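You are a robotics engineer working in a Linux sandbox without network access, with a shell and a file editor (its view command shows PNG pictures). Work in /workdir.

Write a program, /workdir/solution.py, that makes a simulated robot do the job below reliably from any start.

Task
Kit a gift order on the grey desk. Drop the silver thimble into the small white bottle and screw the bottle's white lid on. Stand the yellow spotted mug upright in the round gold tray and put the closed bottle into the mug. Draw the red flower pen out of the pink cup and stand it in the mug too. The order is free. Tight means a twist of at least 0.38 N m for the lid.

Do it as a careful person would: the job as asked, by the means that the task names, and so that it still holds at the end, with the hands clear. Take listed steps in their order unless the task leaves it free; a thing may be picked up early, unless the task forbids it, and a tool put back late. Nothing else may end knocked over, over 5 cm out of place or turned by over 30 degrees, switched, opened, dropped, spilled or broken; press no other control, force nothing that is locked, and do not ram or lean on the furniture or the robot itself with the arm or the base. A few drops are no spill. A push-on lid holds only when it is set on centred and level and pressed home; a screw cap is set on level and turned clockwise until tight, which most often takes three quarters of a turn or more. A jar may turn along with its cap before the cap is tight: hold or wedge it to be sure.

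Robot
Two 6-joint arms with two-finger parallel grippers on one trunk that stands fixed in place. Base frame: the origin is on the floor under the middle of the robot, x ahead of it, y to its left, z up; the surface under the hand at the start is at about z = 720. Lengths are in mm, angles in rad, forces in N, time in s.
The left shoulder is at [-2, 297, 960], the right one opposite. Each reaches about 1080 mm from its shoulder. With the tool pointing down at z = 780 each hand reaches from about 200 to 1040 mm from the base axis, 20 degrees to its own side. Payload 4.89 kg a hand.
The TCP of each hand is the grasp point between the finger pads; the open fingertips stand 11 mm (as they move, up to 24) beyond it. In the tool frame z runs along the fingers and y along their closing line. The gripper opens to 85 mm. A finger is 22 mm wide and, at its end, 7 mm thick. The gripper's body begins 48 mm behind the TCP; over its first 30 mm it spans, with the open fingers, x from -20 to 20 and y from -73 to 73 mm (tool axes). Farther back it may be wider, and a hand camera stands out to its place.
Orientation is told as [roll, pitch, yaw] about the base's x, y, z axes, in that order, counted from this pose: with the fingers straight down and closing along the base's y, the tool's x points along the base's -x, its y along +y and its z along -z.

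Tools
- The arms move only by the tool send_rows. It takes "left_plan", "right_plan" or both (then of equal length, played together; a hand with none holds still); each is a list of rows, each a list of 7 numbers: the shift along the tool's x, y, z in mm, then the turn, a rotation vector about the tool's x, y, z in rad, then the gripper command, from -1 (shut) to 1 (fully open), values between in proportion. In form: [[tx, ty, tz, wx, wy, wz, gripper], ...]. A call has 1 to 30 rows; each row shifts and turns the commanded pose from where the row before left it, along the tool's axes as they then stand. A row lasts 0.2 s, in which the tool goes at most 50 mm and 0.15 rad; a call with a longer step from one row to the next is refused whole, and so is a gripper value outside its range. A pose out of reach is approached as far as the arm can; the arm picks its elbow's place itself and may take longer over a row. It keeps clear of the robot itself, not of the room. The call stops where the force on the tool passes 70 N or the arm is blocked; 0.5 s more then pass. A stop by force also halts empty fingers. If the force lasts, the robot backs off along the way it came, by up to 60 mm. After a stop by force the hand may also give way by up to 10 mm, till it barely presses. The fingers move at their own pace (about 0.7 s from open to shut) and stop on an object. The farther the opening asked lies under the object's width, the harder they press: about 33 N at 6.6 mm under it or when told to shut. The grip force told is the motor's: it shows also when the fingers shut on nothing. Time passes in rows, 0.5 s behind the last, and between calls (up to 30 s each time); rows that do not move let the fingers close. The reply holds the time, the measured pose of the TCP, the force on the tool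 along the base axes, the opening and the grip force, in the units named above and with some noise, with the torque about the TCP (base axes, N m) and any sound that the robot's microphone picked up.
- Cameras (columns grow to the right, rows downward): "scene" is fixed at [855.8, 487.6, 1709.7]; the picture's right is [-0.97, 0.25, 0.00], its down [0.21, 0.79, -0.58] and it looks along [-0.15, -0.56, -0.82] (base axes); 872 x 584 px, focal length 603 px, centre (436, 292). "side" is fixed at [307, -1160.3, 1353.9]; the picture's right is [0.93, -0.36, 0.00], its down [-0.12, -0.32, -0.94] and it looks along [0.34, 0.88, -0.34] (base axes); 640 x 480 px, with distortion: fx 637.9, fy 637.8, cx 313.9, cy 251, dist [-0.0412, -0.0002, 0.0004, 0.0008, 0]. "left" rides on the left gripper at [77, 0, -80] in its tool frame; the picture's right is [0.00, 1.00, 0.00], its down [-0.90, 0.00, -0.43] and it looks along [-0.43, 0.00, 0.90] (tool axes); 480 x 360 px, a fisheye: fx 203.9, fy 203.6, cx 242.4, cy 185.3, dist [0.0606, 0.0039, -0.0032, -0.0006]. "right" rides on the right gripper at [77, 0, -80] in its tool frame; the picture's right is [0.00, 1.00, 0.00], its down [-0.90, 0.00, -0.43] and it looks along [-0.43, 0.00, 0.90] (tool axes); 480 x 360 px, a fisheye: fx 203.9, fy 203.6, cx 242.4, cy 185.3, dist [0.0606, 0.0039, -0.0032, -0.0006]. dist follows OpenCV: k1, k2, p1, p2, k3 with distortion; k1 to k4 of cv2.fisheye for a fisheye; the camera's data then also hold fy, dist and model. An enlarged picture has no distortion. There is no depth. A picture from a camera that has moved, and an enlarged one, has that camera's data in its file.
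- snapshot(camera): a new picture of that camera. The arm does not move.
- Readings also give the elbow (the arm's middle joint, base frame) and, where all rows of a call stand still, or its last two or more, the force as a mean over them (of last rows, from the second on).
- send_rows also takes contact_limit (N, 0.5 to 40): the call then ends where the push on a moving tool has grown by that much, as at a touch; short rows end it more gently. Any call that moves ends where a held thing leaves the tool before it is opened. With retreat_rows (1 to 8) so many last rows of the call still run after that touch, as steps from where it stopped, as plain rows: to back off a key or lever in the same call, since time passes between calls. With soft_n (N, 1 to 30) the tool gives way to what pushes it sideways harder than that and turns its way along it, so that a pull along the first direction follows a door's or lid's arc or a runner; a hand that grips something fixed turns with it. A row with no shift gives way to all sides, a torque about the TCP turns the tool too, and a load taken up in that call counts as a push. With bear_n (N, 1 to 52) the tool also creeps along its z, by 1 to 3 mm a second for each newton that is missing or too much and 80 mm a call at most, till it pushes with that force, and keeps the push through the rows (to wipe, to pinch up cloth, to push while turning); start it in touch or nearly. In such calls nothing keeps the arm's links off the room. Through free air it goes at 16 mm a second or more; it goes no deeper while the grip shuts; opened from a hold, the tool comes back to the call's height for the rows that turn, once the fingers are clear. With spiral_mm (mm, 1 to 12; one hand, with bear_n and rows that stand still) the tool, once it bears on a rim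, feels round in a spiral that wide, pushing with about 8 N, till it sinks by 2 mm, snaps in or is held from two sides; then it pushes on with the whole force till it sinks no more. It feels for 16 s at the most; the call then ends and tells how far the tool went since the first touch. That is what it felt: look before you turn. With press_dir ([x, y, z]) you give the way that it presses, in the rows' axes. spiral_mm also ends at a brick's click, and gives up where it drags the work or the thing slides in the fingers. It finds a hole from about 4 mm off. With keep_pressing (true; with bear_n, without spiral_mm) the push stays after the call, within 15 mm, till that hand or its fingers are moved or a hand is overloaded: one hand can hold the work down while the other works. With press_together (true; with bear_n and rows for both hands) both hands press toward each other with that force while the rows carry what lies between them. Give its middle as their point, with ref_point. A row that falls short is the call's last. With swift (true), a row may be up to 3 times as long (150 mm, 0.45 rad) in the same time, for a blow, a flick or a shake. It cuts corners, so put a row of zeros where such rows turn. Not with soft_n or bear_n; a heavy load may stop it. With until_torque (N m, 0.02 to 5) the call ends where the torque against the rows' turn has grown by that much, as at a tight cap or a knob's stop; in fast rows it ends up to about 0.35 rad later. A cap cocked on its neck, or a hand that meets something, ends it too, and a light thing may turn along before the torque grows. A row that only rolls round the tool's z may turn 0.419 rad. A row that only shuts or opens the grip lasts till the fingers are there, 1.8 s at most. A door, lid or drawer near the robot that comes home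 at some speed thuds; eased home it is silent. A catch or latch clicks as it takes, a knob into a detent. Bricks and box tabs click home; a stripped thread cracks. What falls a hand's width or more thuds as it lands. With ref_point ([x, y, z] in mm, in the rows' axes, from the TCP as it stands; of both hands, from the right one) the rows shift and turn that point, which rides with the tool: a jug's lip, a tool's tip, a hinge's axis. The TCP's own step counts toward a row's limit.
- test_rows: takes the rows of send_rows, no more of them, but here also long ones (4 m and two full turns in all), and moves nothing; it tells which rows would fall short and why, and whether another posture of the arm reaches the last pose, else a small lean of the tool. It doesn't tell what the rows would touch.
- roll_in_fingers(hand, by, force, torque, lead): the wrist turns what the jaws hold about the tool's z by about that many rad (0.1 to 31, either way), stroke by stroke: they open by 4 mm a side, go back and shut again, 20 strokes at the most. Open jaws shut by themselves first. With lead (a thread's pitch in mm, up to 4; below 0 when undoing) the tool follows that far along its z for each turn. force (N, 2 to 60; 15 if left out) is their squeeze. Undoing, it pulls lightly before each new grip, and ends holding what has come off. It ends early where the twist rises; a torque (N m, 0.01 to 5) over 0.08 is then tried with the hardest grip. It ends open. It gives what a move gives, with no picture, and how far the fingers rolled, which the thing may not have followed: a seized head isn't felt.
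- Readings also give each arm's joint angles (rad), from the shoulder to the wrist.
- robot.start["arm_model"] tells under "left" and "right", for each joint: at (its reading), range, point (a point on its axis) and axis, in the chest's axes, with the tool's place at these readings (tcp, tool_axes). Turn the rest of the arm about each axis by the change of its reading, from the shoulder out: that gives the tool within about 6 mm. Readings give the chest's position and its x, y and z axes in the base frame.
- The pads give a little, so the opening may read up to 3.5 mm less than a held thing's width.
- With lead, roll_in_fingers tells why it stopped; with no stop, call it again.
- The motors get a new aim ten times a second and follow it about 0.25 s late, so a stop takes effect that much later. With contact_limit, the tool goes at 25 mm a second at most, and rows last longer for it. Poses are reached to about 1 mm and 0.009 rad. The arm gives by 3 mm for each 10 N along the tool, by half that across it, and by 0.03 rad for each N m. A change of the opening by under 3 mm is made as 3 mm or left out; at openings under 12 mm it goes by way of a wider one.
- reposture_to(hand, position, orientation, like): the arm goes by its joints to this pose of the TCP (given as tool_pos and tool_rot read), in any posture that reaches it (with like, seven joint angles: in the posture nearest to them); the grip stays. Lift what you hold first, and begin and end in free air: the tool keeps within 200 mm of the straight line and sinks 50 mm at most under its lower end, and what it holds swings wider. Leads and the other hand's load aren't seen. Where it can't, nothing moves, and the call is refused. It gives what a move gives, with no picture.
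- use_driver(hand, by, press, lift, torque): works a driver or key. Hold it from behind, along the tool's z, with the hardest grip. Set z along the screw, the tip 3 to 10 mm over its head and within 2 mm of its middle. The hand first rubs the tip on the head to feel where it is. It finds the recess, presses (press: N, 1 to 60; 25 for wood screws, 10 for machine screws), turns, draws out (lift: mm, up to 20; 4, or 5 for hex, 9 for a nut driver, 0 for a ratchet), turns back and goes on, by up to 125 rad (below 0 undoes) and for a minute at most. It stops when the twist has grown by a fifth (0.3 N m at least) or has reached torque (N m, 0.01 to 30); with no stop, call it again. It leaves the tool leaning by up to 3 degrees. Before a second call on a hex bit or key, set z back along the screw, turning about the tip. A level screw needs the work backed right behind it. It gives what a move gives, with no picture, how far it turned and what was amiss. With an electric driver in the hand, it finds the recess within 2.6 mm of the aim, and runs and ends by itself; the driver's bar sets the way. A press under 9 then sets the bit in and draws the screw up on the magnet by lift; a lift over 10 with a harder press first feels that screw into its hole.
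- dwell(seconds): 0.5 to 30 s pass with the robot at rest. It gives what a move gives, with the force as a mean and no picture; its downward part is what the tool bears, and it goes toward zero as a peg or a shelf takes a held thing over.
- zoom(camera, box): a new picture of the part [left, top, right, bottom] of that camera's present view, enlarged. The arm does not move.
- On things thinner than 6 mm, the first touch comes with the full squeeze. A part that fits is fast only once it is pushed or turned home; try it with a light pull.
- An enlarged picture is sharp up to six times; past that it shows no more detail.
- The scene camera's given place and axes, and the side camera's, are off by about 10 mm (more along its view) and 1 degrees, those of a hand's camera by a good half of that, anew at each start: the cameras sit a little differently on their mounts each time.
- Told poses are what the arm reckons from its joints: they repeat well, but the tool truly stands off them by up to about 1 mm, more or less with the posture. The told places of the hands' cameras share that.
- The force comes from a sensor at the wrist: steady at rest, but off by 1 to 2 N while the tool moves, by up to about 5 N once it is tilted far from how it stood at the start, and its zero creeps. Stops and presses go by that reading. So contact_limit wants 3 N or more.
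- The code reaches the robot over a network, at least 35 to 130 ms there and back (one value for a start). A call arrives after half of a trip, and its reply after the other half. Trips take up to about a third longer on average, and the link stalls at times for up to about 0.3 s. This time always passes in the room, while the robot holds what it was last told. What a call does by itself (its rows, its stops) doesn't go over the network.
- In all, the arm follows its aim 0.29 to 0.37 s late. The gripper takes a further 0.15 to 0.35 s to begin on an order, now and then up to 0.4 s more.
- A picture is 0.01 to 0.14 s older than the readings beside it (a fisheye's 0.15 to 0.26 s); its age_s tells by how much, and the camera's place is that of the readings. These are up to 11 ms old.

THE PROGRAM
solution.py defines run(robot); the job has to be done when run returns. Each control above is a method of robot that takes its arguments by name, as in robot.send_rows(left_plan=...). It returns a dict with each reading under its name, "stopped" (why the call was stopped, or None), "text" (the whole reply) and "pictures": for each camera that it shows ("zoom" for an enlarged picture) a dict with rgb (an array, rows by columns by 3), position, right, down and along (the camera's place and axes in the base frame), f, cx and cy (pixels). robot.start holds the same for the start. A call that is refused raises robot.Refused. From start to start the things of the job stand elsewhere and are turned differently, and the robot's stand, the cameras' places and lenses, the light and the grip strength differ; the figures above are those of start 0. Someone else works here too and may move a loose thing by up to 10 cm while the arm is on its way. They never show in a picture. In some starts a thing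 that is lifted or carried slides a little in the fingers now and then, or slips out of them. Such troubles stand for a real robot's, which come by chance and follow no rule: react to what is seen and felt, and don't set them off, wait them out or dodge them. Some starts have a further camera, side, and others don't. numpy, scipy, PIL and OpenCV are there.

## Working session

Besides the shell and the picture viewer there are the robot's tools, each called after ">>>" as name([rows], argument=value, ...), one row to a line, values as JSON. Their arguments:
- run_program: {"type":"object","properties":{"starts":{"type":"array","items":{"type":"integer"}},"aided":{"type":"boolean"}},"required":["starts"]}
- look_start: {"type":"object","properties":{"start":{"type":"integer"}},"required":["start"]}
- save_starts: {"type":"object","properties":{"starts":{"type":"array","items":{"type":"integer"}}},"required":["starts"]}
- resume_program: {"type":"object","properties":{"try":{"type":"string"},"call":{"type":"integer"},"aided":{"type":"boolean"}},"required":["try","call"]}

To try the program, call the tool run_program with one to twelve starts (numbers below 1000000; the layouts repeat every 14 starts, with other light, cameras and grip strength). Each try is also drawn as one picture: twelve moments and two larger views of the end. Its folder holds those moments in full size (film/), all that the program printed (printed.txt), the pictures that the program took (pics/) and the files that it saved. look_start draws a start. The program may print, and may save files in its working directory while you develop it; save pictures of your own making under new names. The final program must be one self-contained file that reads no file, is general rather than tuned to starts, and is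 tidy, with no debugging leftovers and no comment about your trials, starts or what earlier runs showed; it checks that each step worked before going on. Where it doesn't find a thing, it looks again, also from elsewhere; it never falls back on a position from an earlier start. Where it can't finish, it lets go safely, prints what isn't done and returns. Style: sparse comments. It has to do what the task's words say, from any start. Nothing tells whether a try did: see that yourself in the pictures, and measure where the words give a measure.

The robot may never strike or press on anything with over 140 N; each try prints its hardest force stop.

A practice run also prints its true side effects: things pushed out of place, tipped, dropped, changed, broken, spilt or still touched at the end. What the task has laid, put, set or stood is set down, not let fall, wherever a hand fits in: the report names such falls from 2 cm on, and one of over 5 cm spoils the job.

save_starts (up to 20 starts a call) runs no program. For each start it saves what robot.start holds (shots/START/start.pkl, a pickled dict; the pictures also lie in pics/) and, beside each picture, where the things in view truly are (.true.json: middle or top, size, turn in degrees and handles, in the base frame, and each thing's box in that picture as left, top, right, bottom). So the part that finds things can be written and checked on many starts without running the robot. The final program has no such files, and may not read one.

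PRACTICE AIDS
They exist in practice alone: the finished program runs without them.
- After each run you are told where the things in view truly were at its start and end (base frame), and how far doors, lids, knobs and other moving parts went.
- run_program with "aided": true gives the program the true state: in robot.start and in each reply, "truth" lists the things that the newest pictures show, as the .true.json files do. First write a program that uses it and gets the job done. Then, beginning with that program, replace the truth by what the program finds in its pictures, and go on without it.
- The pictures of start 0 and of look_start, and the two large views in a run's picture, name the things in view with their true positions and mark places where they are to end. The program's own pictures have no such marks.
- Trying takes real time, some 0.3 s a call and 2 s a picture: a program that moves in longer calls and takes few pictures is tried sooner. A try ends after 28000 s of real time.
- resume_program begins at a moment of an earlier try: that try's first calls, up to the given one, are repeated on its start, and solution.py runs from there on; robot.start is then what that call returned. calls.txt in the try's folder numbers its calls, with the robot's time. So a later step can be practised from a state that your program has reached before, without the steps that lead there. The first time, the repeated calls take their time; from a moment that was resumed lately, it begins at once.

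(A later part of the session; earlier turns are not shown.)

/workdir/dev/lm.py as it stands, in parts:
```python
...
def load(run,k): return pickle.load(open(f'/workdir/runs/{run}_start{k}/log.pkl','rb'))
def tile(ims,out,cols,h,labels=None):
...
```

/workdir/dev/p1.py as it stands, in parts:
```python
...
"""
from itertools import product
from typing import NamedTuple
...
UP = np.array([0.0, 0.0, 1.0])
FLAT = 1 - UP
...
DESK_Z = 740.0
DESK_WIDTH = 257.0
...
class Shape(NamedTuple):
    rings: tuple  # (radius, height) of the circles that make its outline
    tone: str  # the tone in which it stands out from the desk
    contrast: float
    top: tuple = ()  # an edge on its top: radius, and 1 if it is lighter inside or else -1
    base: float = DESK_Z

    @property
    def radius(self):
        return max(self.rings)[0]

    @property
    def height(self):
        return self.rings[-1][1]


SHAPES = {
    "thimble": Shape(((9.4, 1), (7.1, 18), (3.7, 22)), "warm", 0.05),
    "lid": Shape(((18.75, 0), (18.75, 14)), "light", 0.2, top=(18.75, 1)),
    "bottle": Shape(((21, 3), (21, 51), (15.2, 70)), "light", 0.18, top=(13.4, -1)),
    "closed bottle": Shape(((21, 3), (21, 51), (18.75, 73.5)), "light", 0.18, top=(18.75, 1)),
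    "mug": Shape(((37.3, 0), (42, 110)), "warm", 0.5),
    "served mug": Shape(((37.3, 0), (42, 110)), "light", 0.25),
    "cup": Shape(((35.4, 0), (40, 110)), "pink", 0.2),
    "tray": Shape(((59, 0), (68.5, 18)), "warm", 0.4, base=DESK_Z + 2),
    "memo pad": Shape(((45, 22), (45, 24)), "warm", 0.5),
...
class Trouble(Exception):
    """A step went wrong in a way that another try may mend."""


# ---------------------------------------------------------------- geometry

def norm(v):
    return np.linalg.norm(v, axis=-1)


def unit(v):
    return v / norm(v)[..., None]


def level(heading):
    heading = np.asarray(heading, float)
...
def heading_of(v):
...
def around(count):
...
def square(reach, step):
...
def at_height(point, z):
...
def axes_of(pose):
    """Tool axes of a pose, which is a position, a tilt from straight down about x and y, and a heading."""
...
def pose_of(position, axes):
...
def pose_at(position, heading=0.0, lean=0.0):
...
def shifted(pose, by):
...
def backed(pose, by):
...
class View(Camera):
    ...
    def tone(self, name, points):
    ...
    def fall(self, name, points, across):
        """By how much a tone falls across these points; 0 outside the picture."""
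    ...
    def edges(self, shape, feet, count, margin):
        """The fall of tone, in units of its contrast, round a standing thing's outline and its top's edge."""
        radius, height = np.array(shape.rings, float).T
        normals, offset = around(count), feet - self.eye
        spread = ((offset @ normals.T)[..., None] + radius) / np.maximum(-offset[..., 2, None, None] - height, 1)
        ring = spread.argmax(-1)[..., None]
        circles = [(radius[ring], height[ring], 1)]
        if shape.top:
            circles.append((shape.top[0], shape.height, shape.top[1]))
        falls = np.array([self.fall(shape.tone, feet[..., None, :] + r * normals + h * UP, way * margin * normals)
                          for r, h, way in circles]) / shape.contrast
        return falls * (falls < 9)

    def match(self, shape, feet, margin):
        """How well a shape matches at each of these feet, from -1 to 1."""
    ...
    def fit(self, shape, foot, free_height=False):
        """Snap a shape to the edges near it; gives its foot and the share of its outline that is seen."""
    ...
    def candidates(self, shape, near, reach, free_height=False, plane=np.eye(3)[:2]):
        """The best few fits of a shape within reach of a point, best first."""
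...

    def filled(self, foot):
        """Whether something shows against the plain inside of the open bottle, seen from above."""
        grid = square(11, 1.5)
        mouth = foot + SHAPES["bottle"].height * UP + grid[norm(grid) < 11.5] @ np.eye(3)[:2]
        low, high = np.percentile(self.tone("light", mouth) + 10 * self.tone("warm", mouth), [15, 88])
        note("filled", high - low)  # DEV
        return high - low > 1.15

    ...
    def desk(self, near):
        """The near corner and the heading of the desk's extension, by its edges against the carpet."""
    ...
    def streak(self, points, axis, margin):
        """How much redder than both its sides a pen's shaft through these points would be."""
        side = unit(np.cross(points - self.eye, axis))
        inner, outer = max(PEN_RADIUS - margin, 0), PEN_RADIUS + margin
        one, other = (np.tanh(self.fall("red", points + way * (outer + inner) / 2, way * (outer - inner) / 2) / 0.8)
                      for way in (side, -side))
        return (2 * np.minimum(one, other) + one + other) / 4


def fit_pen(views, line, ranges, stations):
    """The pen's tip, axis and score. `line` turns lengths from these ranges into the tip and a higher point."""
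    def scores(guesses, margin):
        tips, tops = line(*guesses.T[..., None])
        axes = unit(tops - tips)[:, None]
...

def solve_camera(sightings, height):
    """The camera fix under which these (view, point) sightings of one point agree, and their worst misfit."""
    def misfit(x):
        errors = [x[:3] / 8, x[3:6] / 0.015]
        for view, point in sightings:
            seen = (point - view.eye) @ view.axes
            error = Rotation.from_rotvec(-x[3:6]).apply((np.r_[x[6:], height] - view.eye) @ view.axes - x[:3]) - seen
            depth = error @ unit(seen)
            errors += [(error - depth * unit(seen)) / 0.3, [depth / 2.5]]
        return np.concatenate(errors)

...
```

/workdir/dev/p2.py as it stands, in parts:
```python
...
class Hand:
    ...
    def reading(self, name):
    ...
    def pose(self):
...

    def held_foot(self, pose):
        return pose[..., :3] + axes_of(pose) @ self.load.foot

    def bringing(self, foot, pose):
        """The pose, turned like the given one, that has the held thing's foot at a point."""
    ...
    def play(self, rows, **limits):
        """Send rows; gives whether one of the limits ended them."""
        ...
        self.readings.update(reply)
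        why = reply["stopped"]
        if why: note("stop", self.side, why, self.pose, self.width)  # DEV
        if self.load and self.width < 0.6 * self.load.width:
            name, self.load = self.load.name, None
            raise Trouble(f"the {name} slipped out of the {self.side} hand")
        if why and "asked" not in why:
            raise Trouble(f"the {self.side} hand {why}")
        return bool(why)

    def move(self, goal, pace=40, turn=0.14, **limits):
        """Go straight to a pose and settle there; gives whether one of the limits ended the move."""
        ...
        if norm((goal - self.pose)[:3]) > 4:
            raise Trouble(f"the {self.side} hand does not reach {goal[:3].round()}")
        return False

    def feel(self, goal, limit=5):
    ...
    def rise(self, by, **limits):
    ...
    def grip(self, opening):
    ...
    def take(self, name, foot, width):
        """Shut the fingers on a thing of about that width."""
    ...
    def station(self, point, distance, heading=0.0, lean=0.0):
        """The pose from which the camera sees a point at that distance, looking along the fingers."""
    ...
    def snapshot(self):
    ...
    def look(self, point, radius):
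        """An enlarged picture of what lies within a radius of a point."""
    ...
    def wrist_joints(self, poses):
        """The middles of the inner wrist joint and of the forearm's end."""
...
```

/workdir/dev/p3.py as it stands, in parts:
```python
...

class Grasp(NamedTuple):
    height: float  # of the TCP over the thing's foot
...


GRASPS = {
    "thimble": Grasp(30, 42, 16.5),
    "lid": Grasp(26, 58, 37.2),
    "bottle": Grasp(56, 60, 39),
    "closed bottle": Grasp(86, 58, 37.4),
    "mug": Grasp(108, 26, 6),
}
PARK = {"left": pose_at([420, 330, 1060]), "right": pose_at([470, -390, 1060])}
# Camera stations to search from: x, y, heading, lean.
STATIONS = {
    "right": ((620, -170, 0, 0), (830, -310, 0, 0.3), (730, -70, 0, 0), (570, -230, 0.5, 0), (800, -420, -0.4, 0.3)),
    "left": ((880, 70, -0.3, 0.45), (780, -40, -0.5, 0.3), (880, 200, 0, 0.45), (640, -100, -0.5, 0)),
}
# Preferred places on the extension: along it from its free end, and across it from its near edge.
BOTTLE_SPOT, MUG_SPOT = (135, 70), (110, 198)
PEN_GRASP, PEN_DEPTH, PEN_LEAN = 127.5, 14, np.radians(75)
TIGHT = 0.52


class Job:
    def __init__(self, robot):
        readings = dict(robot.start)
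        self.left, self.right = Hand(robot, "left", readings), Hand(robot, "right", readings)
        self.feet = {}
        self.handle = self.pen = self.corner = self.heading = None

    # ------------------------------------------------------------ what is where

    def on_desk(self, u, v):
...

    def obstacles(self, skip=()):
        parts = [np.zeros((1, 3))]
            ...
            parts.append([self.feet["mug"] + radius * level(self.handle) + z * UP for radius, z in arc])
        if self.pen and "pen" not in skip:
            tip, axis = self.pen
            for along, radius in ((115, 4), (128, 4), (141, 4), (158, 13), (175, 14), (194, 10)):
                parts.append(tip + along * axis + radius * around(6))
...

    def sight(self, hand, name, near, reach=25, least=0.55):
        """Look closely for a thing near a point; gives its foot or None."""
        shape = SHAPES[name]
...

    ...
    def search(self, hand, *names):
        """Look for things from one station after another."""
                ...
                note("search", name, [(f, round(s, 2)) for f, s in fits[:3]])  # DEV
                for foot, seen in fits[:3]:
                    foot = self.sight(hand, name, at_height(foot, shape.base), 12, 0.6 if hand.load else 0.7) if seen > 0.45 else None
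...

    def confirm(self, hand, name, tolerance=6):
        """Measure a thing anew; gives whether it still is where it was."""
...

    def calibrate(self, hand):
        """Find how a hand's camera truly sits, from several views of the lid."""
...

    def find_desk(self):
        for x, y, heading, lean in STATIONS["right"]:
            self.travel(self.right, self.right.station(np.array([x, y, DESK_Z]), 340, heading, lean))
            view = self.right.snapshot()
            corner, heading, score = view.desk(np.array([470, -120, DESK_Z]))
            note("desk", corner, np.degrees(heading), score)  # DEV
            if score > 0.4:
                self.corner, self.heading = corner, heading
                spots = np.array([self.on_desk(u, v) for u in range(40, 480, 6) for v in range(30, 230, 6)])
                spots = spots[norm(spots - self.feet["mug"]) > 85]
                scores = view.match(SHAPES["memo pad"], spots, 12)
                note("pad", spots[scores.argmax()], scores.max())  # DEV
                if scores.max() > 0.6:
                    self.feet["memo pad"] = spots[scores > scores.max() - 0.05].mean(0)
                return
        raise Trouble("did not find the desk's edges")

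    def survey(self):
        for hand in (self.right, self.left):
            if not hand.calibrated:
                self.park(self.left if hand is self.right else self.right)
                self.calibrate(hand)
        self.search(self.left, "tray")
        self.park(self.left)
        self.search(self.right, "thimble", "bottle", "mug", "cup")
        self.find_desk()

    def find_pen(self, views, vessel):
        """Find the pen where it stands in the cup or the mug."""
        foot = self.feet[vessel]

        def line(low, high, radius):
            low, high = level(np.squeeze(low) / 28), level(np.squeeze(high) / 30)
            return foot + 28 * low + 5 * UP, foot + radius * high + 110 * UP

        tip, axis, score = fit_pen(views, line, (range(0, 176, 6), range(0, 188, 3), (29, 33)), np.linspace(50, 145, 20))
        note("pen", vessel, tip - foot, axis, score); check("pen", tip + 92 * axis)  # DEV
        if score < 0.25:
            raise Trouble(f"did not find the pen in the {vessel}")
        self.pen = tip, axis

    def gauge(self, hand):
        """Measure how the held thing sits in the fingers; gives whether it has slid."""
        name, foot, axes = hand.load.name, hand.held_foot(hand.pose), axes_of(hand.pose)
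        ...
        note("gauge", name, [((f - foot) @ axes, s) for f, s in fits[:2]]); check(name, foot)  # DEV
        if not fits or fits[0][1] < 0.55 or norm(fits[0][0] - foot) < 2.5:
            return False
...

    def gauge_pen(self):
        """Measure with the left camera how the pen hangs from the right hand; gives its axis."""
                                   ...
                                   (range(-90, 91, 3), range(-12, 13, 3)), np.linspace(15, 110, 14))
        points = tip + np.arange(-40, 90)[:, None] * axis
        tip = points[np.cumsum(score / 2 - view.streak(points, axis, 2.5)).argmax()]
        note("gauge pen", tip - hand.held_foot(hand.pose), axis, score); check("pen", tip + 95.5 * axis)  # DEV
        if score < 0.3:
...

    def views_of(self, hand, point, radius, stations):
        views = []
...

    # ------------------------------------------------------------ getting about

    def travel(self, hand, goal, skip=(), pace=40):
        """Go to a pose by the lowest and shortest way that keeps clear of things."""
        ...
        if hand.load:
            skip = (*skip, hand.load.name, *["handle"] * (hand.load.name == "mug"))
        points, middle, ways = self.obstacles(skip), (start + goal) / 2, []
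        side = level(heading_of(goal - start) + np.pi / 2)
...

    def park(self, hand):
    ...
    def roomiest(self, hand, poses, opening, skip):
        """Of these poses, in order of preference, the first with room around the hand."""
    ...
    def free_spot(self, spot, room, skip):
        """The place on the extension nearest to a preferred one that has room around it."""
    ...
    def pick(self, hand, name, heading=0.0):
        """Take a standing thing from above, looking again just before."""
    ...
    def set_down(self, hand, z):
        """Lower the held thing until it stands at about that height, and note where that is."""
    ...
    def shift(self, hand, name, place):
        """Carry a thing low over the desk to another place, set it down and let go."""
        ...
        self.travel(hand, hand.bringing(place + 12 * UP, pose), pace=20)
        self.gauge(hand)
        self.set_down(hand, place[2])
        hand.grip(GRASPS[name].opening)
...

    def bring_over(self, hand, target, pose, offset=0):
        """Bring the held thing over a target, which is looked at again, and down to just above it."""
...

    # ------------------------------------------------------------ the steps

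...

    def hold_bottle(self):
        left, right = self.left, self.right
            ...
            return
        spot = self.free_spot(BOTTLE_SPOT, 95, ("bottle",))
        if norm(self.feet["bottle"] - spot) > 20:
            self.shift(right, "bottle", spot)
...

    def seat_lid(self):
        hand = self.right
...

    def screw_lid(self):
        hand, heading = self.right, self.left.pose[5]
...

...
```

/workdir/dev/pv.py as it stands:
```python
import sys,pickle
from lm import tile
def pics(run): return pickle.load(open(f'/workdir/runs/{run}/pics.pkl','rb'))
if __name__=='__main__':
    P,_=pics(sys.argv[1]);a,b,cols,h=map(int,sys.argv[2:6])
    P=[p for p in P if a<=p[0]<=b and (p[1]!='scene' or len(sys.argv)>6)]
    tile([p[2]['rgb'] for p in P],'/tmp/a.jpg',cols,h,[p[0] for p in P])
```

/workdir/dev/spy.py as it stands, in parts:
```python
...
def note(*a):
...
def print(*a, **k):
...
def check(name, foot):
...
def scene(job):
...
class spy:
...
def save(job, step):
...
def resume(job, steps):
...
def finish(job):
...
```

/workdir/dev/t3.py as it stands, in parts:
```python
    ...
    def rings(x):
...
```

```bash
cd /workdir && awk '/STEP drop_thimble/{f=1} /STEP hold/{f=0} f' runs/016_start7/log.txt | grep -v "room" | cut -c1-170 | head -14; echo; awk '/STEP stage_mug/{f=1} /STEP stand_b/{f=0} f' runs/016_start8/log.txt | grep -v "room" | cut -c1-170 | head -12; cd dev; python3 dg.py 01[56] "stroke . True" 130 | grep -v == | sed 's/screw_lid//' ; python3 dg.py 01[56] "take lid" 130 | awk '{print $NF}' | grep -v start | sort -n | sed -n '1p;$p'
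```

```text
81 t120 STEP drop_thimble
86 t127 sight right thimble [749.9 -218.2 740.0] (([-0.10 -0.64 0.00] 0.94) ([12.9 6.4 0.0] 0.15))
86 t127    err thimble [-0.15 -0.85] tilt 0 z (740.00 762.00)
92 t137 take thimble 0.00 15.20
93 t139 !! drop_thimble: the right hand missed the thimble
94 t139    moved thimble (750.00 -218.00 751.00) (809.00 -280.00 751.00) 0
94 t139 scene ((thimble (809.00 -280.00 751.00) 0) (calcium bottle (745.00 -135.00 775.00) 0) (mug (895.00 -258.00 795.00) 0) (flower pen (874.00 -458.00 830.00) 29) (lid
95 t141 STEP drop_thimble
101 t147 sight right thimble [749.8 -218.8 740.0] ()
101 t147 LOST thimble
104 t152 search thimble (([809.7 -280.0 740.0] 0.81) ([938.9 -296.7 740.0] 0.72) ([935.5 -213.7 740.0] 0.69))
105 t152 sight right thimble [809.7 -280.0 740.0] (([-0.72 0.82 0.00] 0.99))
105 t152    err thimble [-0.02 0.78] tilt 0 z (740.00 762.00)
111 t160 sight right thimble [809.0 -279.2 740.0] (([0.11 -0.93 0.00] 0.79) ([5.1 6.6 0.0] 0.21))

247 t363 STEP stage_mug
255 t376 sight right mug [848.9 -282.5 740.0] (([-16.7 5.7 0.0] 0.10))
255 t376 LOST mug
259 t382 search mug (([784.6 -279.6 740.0] 0.96) ([784.5 -279.6 740.0] 0.96) ([709.6 -363.8 740.0] 0.19))
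260 t382 sight right mug [784.6 -279.6 740.0] (([-0.07 0.53 0.00] 0.96))
260 t382    err mug [-0.25 -0.40] tilt 0 z (740.00 850.00)
260 t382 handle 320.00
263 t388 sight right mug [784.5 -279.1 740.0] (([0.36 0.30 0.00] 0.88) ([0.38 0.39 0.00] 0.88))
263 t388    err mug [0.11 -0.10] tilt 0 z (740.00 850.00)
263 t388 handle 320.00
267 t395 take mug 7.00 24.30
273 t406 stop right stopped in row 6 (right hand): the force on the tool changed by as much as was asked; the commanded pose now lies on the row's line, as far along as t
   206 t325 stroke 3 True [590.8 -172.0 825.1 -0 0 -1.17] [-0.10 -0.05 -0.17]
   207 t320 stroke 3 True [591.2 -174.3 825.2 0 0 -1.04] [-0.06 -0.01 -0.19]
   181 t279 stroke 3 True [596.9 -179.9 825.3 0 0 -1.06] [-0.06 0 -0.25]
   198 t298 stroke 3 True [590.6 -173.9 825.1 0 0 -1.04] [0 -0.02 -0.07]
   186 t290 stroke 3 True [626.7 -208.2 825.2 -0 -0 -1.05] [0.08 -0.03 -0.06]
   171 t271 stroke 3 True [663.7 -174.1 825.6 -0 -0 -1.05] [-0.14 -0.02 -0.10]
   201 t314 stroke 4 True [663.3 -174.0 825.9 0 -0 -0.23] [-0.04 -0.02 -0.53]
   206 t324 stroke 3 True [591.5 -175.2 825.7 0 -0.01 -1.15] [-0.03 -0.03 -0.20]
   204 t300 stroke 3 True [555.7 -207.4 825.9 -0 -0 -1.03] [-0.06 0.01 -0.14]
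   233 t340 stroke 4 True [556.9 -207.1 826.1 0 -0.01 -0.31] [-0.08 -0.07 -0.43]
   186 t295 stroke 3 True [629.0 -209.3 825.8 0 -0.01 -1.05] [0 0.06 -0.22]
   191 t298 stroke 3 True [623.3 -140.2 825.5 -0.01 -0 -1.05] [-0.04 0.12 -0.16]
   191 t304 stroke 3 True [657.7 -174.9 825.3 -0 0 -1.06] [0.01 -0.04 -0.04]
   231 t329 stroke 3 True [555.0 -207.9 825.8 -0 0 -1.05] [0.08 0.08 -0.24]
   186 t280 stroke 3 True [626.3 -137.9 825.6 0 -0 -1.05] [0.06 0.05 -0.09]
23.30
45
```

```bash
cd /workdir/dev; for d in ../runs/016_start{1,5,7,8,9,10,11,13,14}; do tail -9 $d/log.txt | grep "sight\|down" | cut -c1-140 | sed 's/^[0-9]* t[0-9]* //'; done; python3 - <<'E'
from pv import pics
from lm import tile
P,_=pics('016_start9')
P=[p for p in P if p[1]!='scene']
tile([p[2]['rgb'] for p in P[-12:]],'/tmp/a.jpg',6,240,[p[0] for p in P[-12:]])
E
```

```text
sight left served mug [895.5 50.3 747.0] (([-4.8 -0.8 0.0] 0.81) ([14.7 18.3 0.0] 0.26))
sight left tray [895.5 49.8 742.0] (([2.2 -0.1 0.0] 0.75))
sight left served mug [956.8 124.7 747.0] (([2.9 1.2 0.0] 0.94) ([25.3 8.4 0.0] 0.12))
sight left tray [957.7 123.6 742.0] (([0.62 -0.70 0.00] 0.76))
sight left served mug [930.9 106.8 747.0] (([-2.5 3.8 0.0] 0.69) ([-2.5 3.9 0.0] 0.68))
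sight left tray [931.5 106.7 742.0] (([0.84 -0.06 0.00] 0.74))
sight left served mug [868.5 32.0 747.0] (([-4.1 -0.2 0.0] 0.74) ([14.3 -11.5 0.0] 0.18))
sight left tray [868.8 31.4 742.0] (([2.2 -1.0 0.0] 0.72))
sight left served mug [881.3 -23.3 747.0] (([-0.92 0.67 0.00] 0.61) ([-0.91 0.74 0.00] 0.61))
sight left tray [880.3 -24.3 742.0] (([1.1 -0.7 0.0] 0.74))
sight left served mug [862.6 97.5 747.0] (([-3.2 2.4 0.0] 0.72) ([-3.2 2.5 0.0] 0.71))
sight left tray [863.4 97.2 742.0] (([1.1 -1.0 0.0] 0.72))
sight left served mug [909.3 5.0 747.0] (([-4.2 -0.2 0.0] 0.83) ([1.7 -0.7 0.0] 0.56))
sight left tray [909.2 4.6 742.0] (([2.9 -0.6 0.0] 0.71) ([3.0 -0.6 0.0] 0.71))
sight left served mug [792.6 -31.4 747.0] (([-0.2 2.4 0.0] 0.86) ([-0.2 2.4 0.0] 0.85))
sight left tray [792.9 -31.4 742.0] (([0.64 -0.29 0.00] 0.81) ([0.58 -0.39 0.00] 0.81))
sight left served mug [987.8 180.0 747.0] (([-2.8 3.0 0.0] 0.86) ([-2.8 2.9 0.0] 0.85))
sight left tray [988.1 180.3 742.0] (([0.91 -0.16 0.00] 0.76))
```

View /tmp/a.jpg

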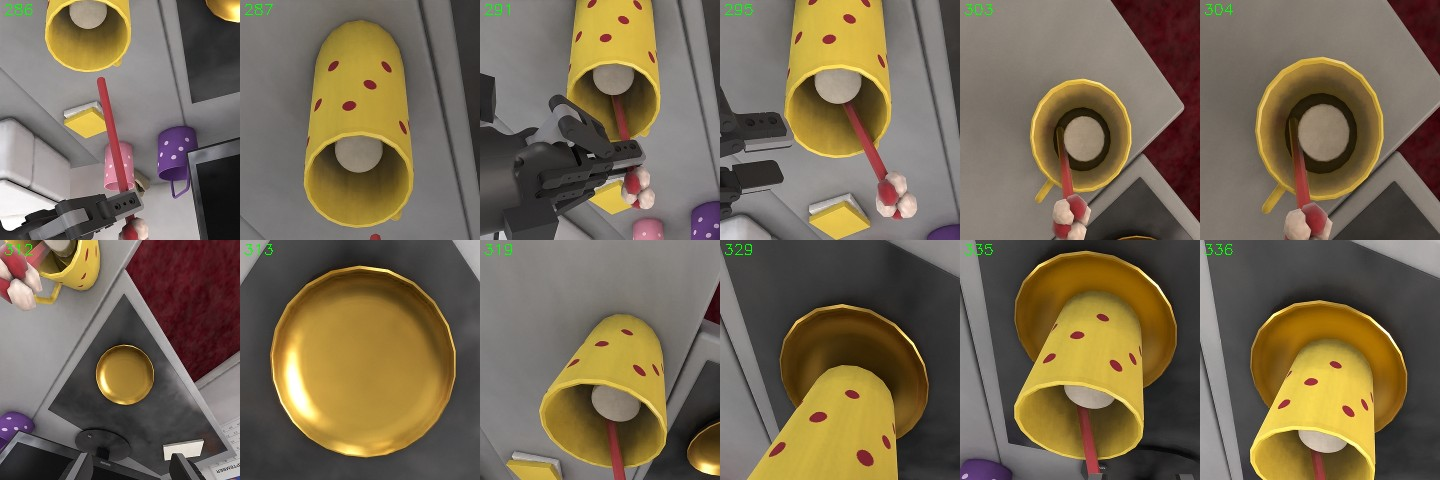

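```bash
cd /workdir/dev && cp p1.py p1.bak && cp p2.py p2.bak && cp p3.py p3.bak && python3 - <<'E'
import re
def sub(f,a,b,n=1):
    s=open(f).read(); assert s.count(a)>=1,(f,a); assert n!=1 or s.count(a)==1,(f,a,s.count(a)); open(f,'w').write(s.replace(a,b))
f='p1.py'
sub(f,'''    base: float = DESK_Z

''','''    base: float = DESK_Z
    lying: float = None  # if it lies on its side, the heading from its foot to its top

''')
sub(f,'''        return self.rings[-1][1]

''','''        return self.rings[-1][1]

    def profile(self, count):
        """Points and outward normals round its outline as it lies, from the point under its middle."""
        side = np.array(self.rings)[:, ::-1] - [self.height / 2, 0]
        corners = np.r_[side, side[::-1] * [1, -1], side[:1]]
        lengths = np.r_[0, np.cumsum(norm(np.diff(corners, axis=0)))]
        marks = np.array([np.interp(np.linspace(0, lengths[-1], count + 1), lengths, part) for part in corners.T]).T
        marks = marks @ level([self.lying, self.lying + np.pi / 2])
        return (marks[1:] + marks[:-1]) / 2 + self.radius * UP, unit(np.cross(UP, np.diff(marks, axis=0)))

''')
sub(f,'''    """A step went wrong in a way that another try may mend."""
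''','''    """A step went wrong in a way that another try may mend."""


class Lost(Trouble):
    """A thing is neither in the hand nor standing where it was looked for."""

    def __init__(self, text, name, place):
        super().__init__(text)
        self.name, self.place = name, at_height(place, DESK_Z)


class Halt(Exception):
    """An arm was stopped or fell short, so the move is not to be tried again."""
''')
sub(f,'''        """The fall of tone, in units of its contrast, round a standing thing's outline and its top's edge."""
        radius, height = np.array(shape.rings, float).T
        normals, offset = around(count), feet - self.eye
        spread = ((offset @ normals.T)[..., None] + radius) / np.maximum(-offset[..., 2, None, None] - height, 1)
        ring = spread.argmax(-1)[..., None]
        circles = [(radius[ring], height[ring], 1)]
        if shape.top:
            circles.append((shape.top[0], shape.height, shape.top[1]))
        falls = np.array([self.fall(shape.tone, feet[..., None, :] + r * normals + h * UP, way * margin * normals)
                          for r, h, way in circles]) / shape.contrast
        return falls * (falls < 9)
''','''        """The fall of tone, in units of its contrast, round a thing's outline and its top's edge."""
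        if shape.lying is not None:
            lines = [shape.profile(count)]
        else:
            radius, height = np.array(shape.rings, float).T
            normals, offset = around(count), feet - self.eye
            spread = ((offset @ normals.T)[..., None] + radius) / np.maximum(-offset[..., 2, None, None] - height, 1)
            ring = spread.argmax(-1)[..., None]
            lines = [(radius[ring] * normals + height[ring] * UP, normals)]
            if shape.top:
                lines.append((shape.top[0] * normals + shape.height * UP, shape.top[1] * normals))
        falls = np.array([self.fall(shape.tone, feet[..., None, :] + points, margin * outward)
                          for points, outward in lines]) / shape.contrast
        return falls * (falls < 9)
''')
sub(f,'''    def filled(self, foot):''','''    def fallen(self, shape, spots):
        """The best fit of a shape on its side with its middle over one of these spots: place, heading and score."""
        fits = []
        for heading in np.radians(np.arange(0, 360, 10)):
            lying = shape._replace(lying=heading)
            middle, seen = self.fit(lying, spots[self.match(lying, spots, 4).argmax()])
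            fits.append((middle, heading, seen))
        return max(fits, key=lambda fit: fit[2])

    def filled(self, foot):''')
f='p2.py'
sub(f,'''            name, self.load = self.load.name, None
            raise Trouble(f"the {name} slipped out of the {self.side} hand")
        if why and "asked" not in why:
            raise Trouble(f"the {self.side} hand {why}")
''','''            name, self.load = self.load.name, None
            raise Lost(f"the {name} slipped out of the {self.side} hand", name, self.pose[:3])
        if why and "asked" not in why and "left the tool" not in why and "spiral_mm" not in limits:
            raise Halt(f"the {self.side} hand {why}")
''')
sub(f,'''raise Trouble(f"the {self.side} hand does not reach''','''raise Halt(f"the {self.side} hand does not reach''')
sub(f,'''    def held_foot(self''','''    @property
    def twist(self):
        return self.reading("ft_torque")[2]

    def held_foot(self''')
E
grep -n "left the tool" -r ../runs/*/log.txt | cut -c1-220 | head
```

```text
../runs/016_start12/log.txt:46:105 t142 stop right stopped in row 7 (right hand): the held thing left the tool; the commanded pose is now the measured one [643.4 -171.1 900.9 0.00 0.00 -0.00] 0.00
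```

```bash
cd /workdir/dev && cat > ed.py <<'E'
def sub(f,a,b,n=1):
    s=open(f).read(); assert s.count(a)>=1,(f,a); assert n!=1 or s.count(a)==1,(f,a,s.count(a)); open(f,'w').write(s.replace(a,b))
def between(f,a,b,new):
    s=open(f).read(); i=s.index(a); j=s.index(b,i) if b else len(s); open(f,'w').write(s[:i]+new+s[j:])
E
python3 - <<'E'
from ed import *
f='p2.py'
between(f,'        why = reply["stopped"]','    def move(','''        why = reply["stopped"] or ""
        if why: note("stop", self.side, why[:400 if "spiral_mm" in limits else 90], self.pose, self.width)  # DEV
        if "spiral_mm" in limits: note(reply["text"][:500])  # DEV
        if self.load and ("left the tool" in why or self.width < 0.6 * self.load.width):
            name, self.load = self.load.name, None
            raise Lost(f"the {name} slipped out of the {self.side} hand", name, self.pose[:3])
        if why and "asked" not in why and "spiral_mm" not in limits:
            raise Halt(f"the {self.side} hand {why}")
        return bool(why)

''')
f='p1.py'
sub(f,'''def solve_camera(''','''def fit_lying_pen(view, near, reach):
    """The tip, axis and score of the pen where it lies on the desk within reach of a point."""
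    def line(x, y, arc):
        middle, axis = near + x * level(0) + y * level(np.pi / 2) + 8 * UP, level(np.squeeze(arc) / 70)
        return middle - 75 * axis, middle

    span = range(-reach, reach + 1, 6)
    tip, axis, score = fit_pen([view], line, (span, span, range(0, 220, 5)), np.linspace(8, 142, 12))
    ends = tip + np.array([[-40, -30, -20, -10], [160, 170, 180, 190]])[..., None] * axis
    one, other = np.nanstd(view.tone("red", ends[:, :, None] + 8 * around(8)), (1, 2))
    note("flower", one, other)  # DEV
    if one > other:
        tip, axis = tip + 150 * axis, -axis
    return view.pen_tip(tip, axis, score), axis, score


def solve_camera(''')
sub(f,'''        return (2 * np.minimum(one, other) + one + other) / 4
''','''        return (2 * np.minimum(one, other) + one + other) / 4

    def pen_tip(self, near, axis, score):
        """Where a shaft that shows with this score ends."""
        points = near + np.arange(-40, 90)[:, None] * axis
        return points[np.cumsum(score / 2 - self.streak(points, axis, 2.5)).argmax()]
''')
f='p3.py'
sub(f,'''        points = tip + np.arange(-40, 90)[:, None] * axis
        tip = points[np.cumsum(score / 2 - view.streak(points, axis, 2.5)).argmax()]
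''','''        tip = view.pen_tip(tip, axis, score)
''')
sub(f,'TIGHT = 0.52\n','TIGHT, TIGHT_ENOUGH = 0.47, 0.41  # the twist aimed at, and the least that will do if the fingers slip\n')
sub(f,'''PARK = {''','''PARK = {''')
sub(f,'''class Grasp(NamedTuple):''','''class Pen(NamedTuple):
    vessel: str
    tip: np.ndarray  # from the vessel's foot
    axis: np.ndarray


class Grasp(NamedTuple):''')
sub(f,'''        self.handle = self.pen = self.corner = self.heading = None
''','''        self.handle = self.pen = self.corner = self.heading = None
        self.roomy_side = None  # of the mug, once the bottle stands in it
''')
sub(f,'''    def obstacles(self, skip=()):''','''    def on_extension(self, points):
        u, v = np.moveaxis((points - self.corner) @ level([self.heading, self.heading + np.pi / 2]).T, -1, 0)
        return (0 < u) & (u < 500) & (0 < v) & (v < DESK_WIDTH + 150 * (u < 400))

    def obstacles(self, skip=()):''')
sub(f,'''        if self.pen and "pen" not in skip:
            tip, axis = self.pen
''','''        if self.pen and self.pen.vessel in self.feet and "pen" not in skip:
            tip, axis = self.feet[self.pen.vessel] + self.pen.tip, self.pen.axis
''')
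sub(f,'''    def sight(self, hand, name, near, reach=25, least=0.55):
        """Look closely for a thing near a point; gives its foot or None."""''','''    def sight(self, hand, name, near, reach=25, least=0.55):
        """Look closely for a thing that stands near a point; gives its foot or None."""''')
between(f,'                for foot, seen in fits[:3]:','    def confirm(','''                if self.corner is not None and shape.radius < 25:
                    fits = [fit for fit in fits if self.on_extension(fit[0])]
                for foot in [at_height(foot, shape.base) for foot, seen in fits[:3] if seen > 0.45]:
                    foot = self.sight(hand, name, foot, 12, 0.6 if hand.load else 0.7)
                    if foot is not None:
                        self.feet[name] = foot
                        missing.remove(name)
                        break
            if not missing:
                return
        raise Lost(f"did not find the {missing[0]}", missing[0], self.feet.get(missing[0], middle))

''')
between(f,'    def find_desk(self):','    def gauge(','''    def find_desk(self):
        """Find the edges of the desk's extension; gives the view that shows them."""
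        for x, y, heading, lean in STATIONS["right"]:
            self.travel(self.right, self.right.station(np.array([x, y, DESK_Z]), 340, heading, lean))
            view = self.right.snapshot()
            corner, heading, score = view.desk(np.array([470, -120, DESK_Z]))
            note("desk", corner, np.degrees(heading), score)  # DEV
            if score > 0.4:
                self.corner, self.heading = corner, heading
                return view
        raise Trouble("did not find the desk's edges")

    def find_pad(self, view):
        spots = np.array([self.on_desk(u, v) for u in range(40, 480, 6) for v in range(30, 230, 6)])
        spots = spots[norm(spots - self.feet["mug"]) > 85]
        scores = view.match(SHAPES["memo pad"], spots, 12)
        note("pad", spots[scores.argmax()], scores.max())  # DEV
        if scores.max() > 0.6:
            self.feet["memo pad"] = spots[scores > scores.max() - 0.05].mean(0)

    def find_pen(self, views, vessel):
        """Find the pen where it stands in the cup or the mug."""
        foot = self.feet[vessel]

        def line(low, high, radius):
            low, high = level(np.squeeze(low) / 28), level(np.squeeze(high) / 30)
            return foot + 28 * low + 5 * UP, foot + radius * high + 110 * UP

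        ranges = range(0, 176, 6), range(0, 188, 3), (29, 33)
        tip, axis, score = fit_pen(views, line, ranges, np.linspace(50, 145, 20))
        note("pen", vessel, tip - foot, axis, score); check("pen", tip + 92 * axis)  # DEV
        if score < 0.25:
            raise Lost(f"did not find the pen in the {vessel}", "pen", foot)
        self.pen = Pen(vessel, tip - foot, axis)

    def view_vessel(self, vessel):
        """Views of the cup or the mug from above and from the side, once it stays put."""
        for _ in range(4):
            top, views = self.feet[vessel] + 100 * UP, []
            for heading, lean in ((-2.3, 0), (-1.2, 0.7)):
                self.travel(self.right, self.right.station(top, 235, heading, lean))
                views.append(self.right.look(top, 100))
            if self.confirm(self.right, vessel):
                return views
        raise Trouble(f"the {vessel} does not stay put")

    def overlook(self, place, height, radius):
        """A view from straight above a place."""
        self.travel(self.right, self.right.station(place, height, heading_of(place - self.right.base)))
        return self.right.look(place, radius)

    def thimble_is_in(self):
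        hand = self.right
        for _ in range(3):
            mouth = self.feet["bottle"] + SHAPES["bottle"].height * UP
            self.travel(hand, hand.station(mouth, 170))
            if self.confirm(hand, "bottle"):
                break
        return hand.look(mouth, 30).filled(self.feet["bottle"])

''')
sub(f,'''    def gauge(self, hand):
        """Measure how the held thing sits in the fingers; gives whether it has slid."""''','''    def gauge(self, hand, least=4.5):
        """Measure how the held thing sits in the fingers; gives whether it has slid by that much at least."""''')
sub(f,'norm(fits[0][0] - foot) < 2.5:','norm(fits[0][0] - foot) < least:')
between(f,'    def views_of(','    # ------------------------------------------------------------ getting','')
sub(f,'''            skip = (*skip, hand.load.name, *["handle"] * (hand.load.name == "mug"))
''','''            skip = (*skip, hand.load.name, *("handle", "pen") * (hand.load.name == "mug"))
''')
sub(f,'''                self.gauge(hand)
                hand.move(over(12), pace=20)''','''                self.gauge(hand, 2.5)
                hand.move(over(12), pace=20)''')
between(f,'    # ------------------------------------------------------------ the steps','    def hold_bottle','''    def check_target(self, hand, target):
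        """A last look before letting go."""
        if self.sight(hand, target, self.feet[target], 6, 0.35) is None:
            raise Trouble(f"the {target} is no longer under the {hand.load.name}")

    # ------------------------------------------------------------ the steps

    def survey(self):
        for hand in (self.right, self.left):
            if not hand.calibrated:
                self.park(self.left if hand is self.right else self.right)
                self.calibrate(hand)
        self.search(self.left, "tray")
        self.park(self.left)
        view = self.find_desk()
        self.search(self.right, "thimble", "bottle", "mug", "cup")
        self.find_pad(view)

    def drop_thimble(self):
        hand = self.right
        if "thimble" not in self.feet:
            return
        self.pick(hand, "thimble")
        self.bring_over(hand, "bottle", hand.pose)
        mouth, over = self.feet["bottle"] + SHAPES["bottle"].height * UP, hand.pose
        # The thimble may have slid along the fingers' faces, so feel for the mouth that way.
        for offset in (0, -5, 5, -10, 10):
            pose = shifted(over, offset * level(over[5]))
            hand.move(pose)
            if not hand.feel(at_height(pose, mouth[2] + 25), 3.5):
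                break
            note("SLID? thimble on rim", hand.pose[2] - mouth[2])  # DEV
            hand.move(pose)
        else:
            raise Trouble("the thimble does not go into the bottle's mouth")
        self.check_target(hand, "bottle")
        hand.grip(30)
        hand.rise(60)
        if not self.thimble_is_in():
            raise Lost("the thimble is not in the bottle", "thimble", mouth)
        del self.feet["thimble"]

''')
sub(f,'''        spot = self.free_spot(BOTTLE_SPOT, 95, ("bottle",))
''','''        self.confirm(right, "lid")
        spot = self.free_spot(BOTTLE_SPOT, 95, ("bottle",))
''')
between(f,'    def seat_lid(self):',None,'''    def release_bottle(self):
        self.left.grip(66)
        self.left.move(backed(self.left.pose, 130), pace=20)
        self.park(self.left)

    def seat_lid(self):
        hand = self.right
        self.hold_bottle()
        self.pick(hand, "lid", self.left.pose[5])
        self.bring_over(hand, "bottle", pose_at(hand.pose[:3], self.left.pose[5] + 0.6))
        seat = self.feet["bottle"] + 62.5 * UP
        seat = seat + TEST.get("off", 0)  # DEV
        touched = hand.feel(hand.bringing(seat - 6 * UP, hand.pose))
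        self.gauge(hand)
        note("seat", touched, hand.held_foot(hand.pose) - seat)  # DEV
        if touched and hand.held_foot(hand.pose)[2] > seat[2] + 4:
            hand.play([np.zeros(6)] * 2, bear_n=8, spiral_mm=5)
            note("seat spiral", hand.held_foot(hand.pose) - seat)  # DEV
        if not touched or hand.held_foot(hand.pose)[2] > seat[2] + 4:
            raise Trouble("the lid did not go down over the neck")
        del self.feet["lid"]

    def screw_lid(self):
        hand, turned, best = self.right, 0, 0
        for _ in range(14):
            turn, stopped, rest = self.stroke(1)
            turned += turn
            if stopped and turned < np.pi:
                print("The lid binds early, so it sits cocked: turning it back.")
                while turned > -0.5:
                    turned += self.stroke(-1)[0]
                turned = 0
            elif stopped:
                twist = self.snug(rest)
                if twist >= TIGHT or min(twist, best) >= TIGHT_ENOUGH:
                    break
                best = max(best, twist)
        else:
            hand.grip(58)
            raise Halt("the lid does not get tight")
        hand.grip(58)
        hand.rise(90)
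        self.release_bottle()
        self.feet["closed bottle"] = self.feet.pop("bottle")

    def stroke(self, way):
        """Grip the lid anew and turn it; gives the turn, whether the twist ended it, and the twist read at rest."""
        hand = self.right
        start = pose_at(self.feet["bottle"] + 86 * UP, self.left.pose[5] + 0.6 * way)
        hand.grip(47)
        hand.move(start)
        rest = hand.twist
        hand.take("lid", start[:3], GRASPS["lid"].width)
        limits = dict(bear_n=6, until_torque=0.4) if way > 0 else {}
        stopped = hand.play([[0, 0, 0, 0, 0, 0.06 * way]] * 20, **limits)
        note("stroke", way, stopped, hand.pose, hand.reading("ft_torque"), rest)  # DEV
        return start[5] - hand.pose[5], stopped, rest

    def snug(self, rest):
        """Turn on in small steps until the lid is tight or the fingers slip; gives the most twist that it held."""
        hand, most = self.right, 0
        for _ in range(20):
            hand.play([[0, 0, 0, 0, 0, 0.012], np.zeros(6), np.zeros(6)])
            most = max(most, hand.twist - rest)
            note("twist", hand.twist - rest, hand.pose[5])  # DEV
            if most >= TIGHT or hand.twist - rest < most - 0.08:
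                break
        return most

    def stage_mug(self):
        self.shift(self.right, "mug", self.free_spot(MUG_SPOT, 95, ("mug", "handle")))

    def stand_bottle(self):
        hand, heading = self.right, self.heading + 0.75 * np.pi
        if hand.load or norm((self.feet["closed bottle"] - self.feet["mug"])[:2]) > 25:
            self.pick(hand, "closed bottle", heading)
            self.bring_over(hand, "mug", pose_at(hand.pose[:3], heading), 3 * level(heading))
            if hand.feel(shifted(hand.pose, -90 * UP), 4):
                raise Trouble("the bottle met something in the mug")
            self.set_down(hand, DESK_Z + 4)
            hand.grip(hand.width + 3.5)
            hand.rise(30, contact_limit=3)
            hand.rise(60)
        self.travel(hand, hand.station(self.feet["mug"] + 110 * UP, 190, heading))
        self.confirm(hand, "mug")
        self.confirm(hand, "closed bottle")
        offset = (self.feet["mug"] - self.feet["closed bottle"]) * FLAT
        if norm(offset) > 25:
            raise Trouble("the bottle is not in the mug")
        self.roomy_side = unit(offset - 3 * level(heading))
        del self.feet["closed bottle"]

    def pen_grasps(self):
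        """Ways to pinch the shaft between the cup's rim and the flower that keep the forearm high."""
        tip, axis, poses = self.feet["cup"] + self.pen.tip, self.pen.axis, []
        pinch = tip + axis * min(140, (DESK_Z + PEN_GRASP - tip[2]) / axis[2])
        for lean, turn in product((PEN_LEAN, PEN_LEAN - 0.3), (-0.95, -1.1, -0.7, -0.4, 0, 0.4, 0.8, 1.2, 1.6, 2.0)):
            pose = pen_pinch(pinch, axis, level(self.heading + turn), lean)
            if axes_of(pose)[2, 2] < -0.42 and self.right.wrist_joints(pose)[0][2] > DESK_Z + 220:
                poses.append(pose)
        return poses

    def draw_pen(self):
        hand = self.right
        hand.grip(24)
        self.pen = None
        views = self.view_vessel("cup")
        self.find_pen(views, "cup")
        pose = self.roomiest(hand, self.pen_grasps(), 24, ("pen", "cup"))
        self.travel(hand, backed(pose, 70))
        view = hand.look(pose[:3], 60)
        if not self.confirm(hand, "cup"):
            raise Trouble("the cup was moved")
        self.find_pen([*views, view], "cup")
        pose = min(self.pen_grasps(), key=lambda other: norm((other - pose)[3:]))
        hand.move(backed(pose, 30), pace=15)
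        if hand.feel(pose):
            raise Trouble("the right hand met something on its way to the pen")
        hand.take("pen", self.feet["cup"] + self.pen.tip, 8)
        axis, self.pen = self.pen.axis, None
        hand.move(shifted(hand.pose, 15 * UP + 20 * axis), pace=8)
        hand.move(shifted(hand.pose, 110 * axis), pace=15)

    def stand_pen(self):
        left, right = self.left, self.right
        if self.pen and self.pen.vessel == "mug":
            return
        if not right.load:
            self.draw_pen()
        heading = self.heading + np.pi / 4
        pose = pose_at(right.pose[:3], heading, PEN_LEAN)
        # The pen goes in beside the bottle, already leaning the way it is to fall against the rim.
        sideways = np.cross(UP, self.roomy_side)
        slant = unit(UP + 0.19 * sideways)
        for _ in range(6):
            gap = self.feet["mug"] + 26 * self.roomy_side - 10 * sideways + 4 * UP
            self.travel(left, left.station(self.feet["mug"] + 150 * UP, 300, heading - 1.25, 0.9))
            self.travel(right, right.bringing(gap + 128 * slant, pose), pace=25)
            error = np.cross(self.gauge_pen(), slant)
            pose = pose_of(pose[:3], Rotation.from_rotvec(error).as_matrix() @ axes_of(pose))
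            if self.confirm(left, "mug", 3) and norm(error) < 0.03:
                break
        else:
            raise Trouble("the pen does not line up with the mug")
        right.move(right.bringing(gap + 116 * slant, pose), pace=15)
        right.feel(right.bringing(gap - 8 * slant, pose), 3.5)
        note("pen down", right.held_foot(right.pose) - gap)  # DEV
        if right.held_foot(right.pose)[2] > gap[2] + 12:
            raise Trouble("the pen met something in the mug")
        self.check_target(left, "mug")
        right.grip(36)
        right.move(shifted(right.pose, -70 * level(heading)), pace=15)
        top = self.feet["mug"] + 130 * UP
        view = left.look(top, 80)
        self.pen = Pen("mug", gap - self.feet["mug"], unit(UP + 0.5 * sideways))
        self.park(left)
        self.travel(right, right.station(top, 235, heading))
        self.confirm(right, "mug")
        self.find_pen([view, right.look(top, 80)], "mug")

    def serve_mug(self):
        hand = self.left
        if not hand.load:
            self.park(self.right)
            self.search(hand, "tray")
            self.pick(hand, "mug")
        self.bring_over(hand, "tray", hand.pose)
        self.set_down(hand, self.feet["tray"][2] + 5)
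        self.check_target(hand, "tray")
        hand.grip(GRASPS["mug"].opening)
        hand.move(backed(hand.pose, 90), pace=15)

    def check_order(self):
        hand = self.left
        self.feet["served mug"] = self.feet["mug"]
        self.confirm(hand, "served mug")
        self.confirm(hand, "tray")
        self.park(hand)
        if norm((self.feet["served mug"] - self.feet["tray"])[:2]) > 25:
            raise Halt("the mug does not stand in the tray")

    # ------------------------------------------------------------ fallen things

    def retrieve(self, name, place):
        """Look for a lost thing around the place where it was last, and stand it up if it has fallen over."""
        if name == "thimble" and "bottle" in self.feet and self.thimble_is_in():
            del self.feet["thimble"]
            return
        shape, view = SHAPES[name], self.overlook(place, 330, 200)
        spots = place + square(160, 4) @ np.eye(3)[:2]
        fallen, heading, score = view.fallen(shape, spots[self.on_extension(spots)])
        fits = [fit for fit in view.candidates(shape, place, 160) if self.on_extension(fit[0])]
        note("retrieve", name, fallen, np.degrees(heading), score, fits[:2]); check(name, fallen)  # DEV
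        if fits and fits[0][1] > max(score, 0.5):
            place = fits[0][0]
        elif score > 0.5:
            place = fallen
        self.feet[name] = place
        view = self.overlook(place, 200, 70)
        fallen, heading, score = view.fallen(shape, place + square(20, 2) @ np.eye(3)[:2])
        standing = max([seen for _, seen in view.candidates(shape, place, 20)], default=0)
        note("retrieve", name, fallen, np.degrees(heading), score, standing); check(name, fallen)  # DEV
        if score > max(standing, 0.6) and name != "mug":
            self.stand_up(name, fallen, heading)

    def stand_up(self, name, middle, heading):
        """Take a thing that lies on its side to a free place and tip it onto its foot there."""
        hand, shape, grasp = self.right, SHAPES[name], GRASPS[name]
        turn = (heading - self.heading + np.pi / 2) % (2 * np.pi) - np.pi / 2
        way = 1 if turn > np.pi / 2 else -1
        pose = pose_at(middle + (shape.radius + 17) * UP, self.heading + turn - np.pi * (way > 0))
        pose = self.roomiest(hand, [pose], grasp.opening, (name,))
        hand.grip(grasp.opening)
        self.travel(hand, shifted(pose, 60 * UP))
        if hand.feel(pose, 6):
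            raise Trouble(f"the right hand met something on its way down to the {name}")
        hand.take(name, middle, grasp.width + 1)
        spot = self.free_spot(TIPPING_SPOT, 130, (name,))
        self.travel(hand, hand.bringing(spot + 12 * UP, pose_at(spot, self.heading)), pace=20)
        self.set_down(hand, DESK_Z)
        ahead = way * level(self.heading)
        self.tip(name, spot + shape.height / 2 * ahead, way)
        self.feet[name] = spot + (shape.height / 2 + shape.radius) * ahead
        hand.move(backed(hand.pose, 70), pace=15)

    def tip(self, name, edge, way):
        """Tip a thing by a quarter turn over its lower edge, along the extension or against it."""
        hand, grasp = self.right, GRASPS[name]
        before, after = (pose_at(edge + 26.5 * (UP - side * level(self.heading)), self.heading, side * np.pi / 4)
                         for side in (way, -way))
        hand.grip(grasp.opening)
        hand.rise(12)
        hand.move(shifted(before, 12 * UP), pace=15)
        hand.feel(before)
        hand.take(name, edge, grasp.width + 1)
        hand.rise(25)
        hand.move(shifted(after, 25 * UP), pace=15)
        hand.feel(shifted(after, -4 * UP), 4)
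        note("tipped", hand.pose - after); hand.snapshot()  # DEV
        hand.grip(grasp.opening)

    def retrieve_pen(self, place):
        """Find the pen in the mug or the cup, or else take it up from the desk."""
        hand, self.pen = self.right, None
        for vessel in ("mug", "cup"):
            if norm((place - self.feet[vessel])[:2]) < 130:
                with suppress(Lost):
                    return self.find_pen(self.view_vessel(vessel), vessel)
        middle = place
        for height, reach in ((380, 180), (240, 24)):
            tip, axis, score = fit_lying_pen(self.overlook(middle, height, reach + 110), middle, reach)
            middle = at_height(tip + 95 * axis, DESK_Z)
            note("lying pen", tip, axis, score); check("pen", tip + 95 * axis)  # DEV
            if score < 0.4 or not self.on_extension(middle):
                raise Lost("did not find the pen on the desk", "pen", place)
        pose = pen_pinch(at_height(tip + 130 * axis, DESK_Z + 13), axis, -UP, PEN_LEAN)
        facing = heading_of(pose[:3] - hand.base)
        pose[5] = facing + np.clip((pose[5] - facing + np.pi) % (2 * np.pi) - np.pi, -2.9, 2.9)
        pose = self.roomiest(hand, [pose], 30, ("pen",))
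        hand.grip(30)
        self.travel(hand, shifted(pose, 50 * UP))
        if hand.feel(pose):
            hand.rise(1.5)
        hand.take("pen", tip, 8)
        hand.rise(260)

    # ------------------------------------------------------------ trying

    def recover(self, trouble):
        """Draw the empty hands back from the things, and fetch back a thing that was lost."""
        for hand in (self.right, self.left):
            if hand.pose[2] < 900 and not hand.load:
                hand.move(backed(hand.pose, 50), pace=15)
        if not isinstance(trouble, Lost) or self.right.load or trouble.name not in (*GRASPS, "pen"):
            return
        if self.left.load and self.left.load.name == "bottle":
            self.release_bottle()
        if self.corner is not None and not self.left.load:
            self.park(self.left)
            if trouble.name == "pen":
                self.retrieve_pen(trouble.place)
            else:
                self.retrieve(trouble.name, trouble.place)

    def attempt(self, step):
        trouble = None
        for _ in range(TRIES):
            try:
                note("STEP", step.__name__)  # DEV
                if trouble:
                    self.recover(trouble)
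                return step()
            except Trouble as new:
                print(f"Trouble: {new}.")
                scene(self)  # DEV
                trouble = new
        raise Halt(str(trouble))

    def let_go(self):
        """Put down what the hands still hold and draw them clear."""
        for hand in (self.right, self.left):
            with suppress(Trouble, Halt, hand.robot.Refused):
                if hand.load and hand.held_foot(hand.pose)[2] > DESK_Z + 8:
                    spot = self.free_spot(TIPPING_SPOT, 90, (hand.load.name,))
                    pose = pose_at(spot, self.heading, PEN_LEAN - np.pi / 2) if hand.load.name == "pen" else hand.pose
                    self.travel(hand, hand.bringing(spot + 125 * UP, pose), pace=20)
                    hand.feel(shifted(hand.pose, -140 * UP), 4)
                hand.grip(min(hand.width + 20, 85))
                if hand.pose[2] < 950:
                    hand.move(backed(hand.pose, 90), pace=15)


def run(robot):
    robot = spy(robot)  # DEV
    job = Job(robot)
    steps = [(job.survey, "find the things"),
             (job.drop_thimble, "drop the thimble into the bottle"),
             (job.seat_lid, "set the lid on the bottle"),
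             (job.screw_lid, "screw the lid tight"),
             (job.stage_mug, "bring the mug within reach of both hands"),
             (job.stand_bottle, "put the bottle into the mug"),
             (job.stand_pen, "stand the pen in the mug"),
             (job.serve_mug, "stand the mug in the tray"),
             (job.check_order, "check the finished order")]
    steps = resume(job, steps)  # DEV
    for done, (step, _) in enumerate(steps):
        try:
            save(job, step)  # DEV
            job.attempt(step)
        except (Halt, robot.Refused) as reason:
            job.let_go()
            print(f"Stopped: {reason}. Not done: {'; '.join(text for _, text in steps[done:])}.")
            finish(job)  # DEV
            return
    print("The gift order is kitted.")
    finish(job)  # DEV
''')
sub(f,'BOTTLE_SPOT, MUG_SPOT = (135, 70), (110, 198)','BOTTLE_SPOT, MUG_SPOT, TIPPING_SPOT = (135, 70), (110, 198), (90, 110)')
sub(f,'''

class Job:''','''TRIES = 5


def pen_pinch(point, axis, approach, lean):
    """The pose that pinches the pen's shaft at a point, coming from one side and leaning toward its tip."""
    across = unit(np.cross(axis, approach))
    along = np.sin(lean) * np.cross(across, axis) - np.cos(lean) * axis
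    return pose_of(point - PEN_DEPTH * along, np.c_[np.cross(across, along), across, along])


class Job:''')
sub('p1.py','from itertools import product','from contextlib import suppress\nfrom itertools import product')
E
grep -n "def stand_pen" -A8 p3.bak | head -14
```

```text
486:    def stand_pen(self):
487-        left, right = self.left, self.right
488-        self.draw_pen()
489-        heading = self.heading + np.pi / 4
490-        pose = pose_at(right.pose[:3], heading, PEN_LEAN)
491-        for _ in range(5):
492-            # The pen goes in beside the bottle, already leaning the way it is to fall against the rim.
493-            mug = self.feet["mug"]
494-            roomy = unit((mug - self.feet["closed bottle"]) * FLAT + 3 * level(heading - np.pi / 2))
```

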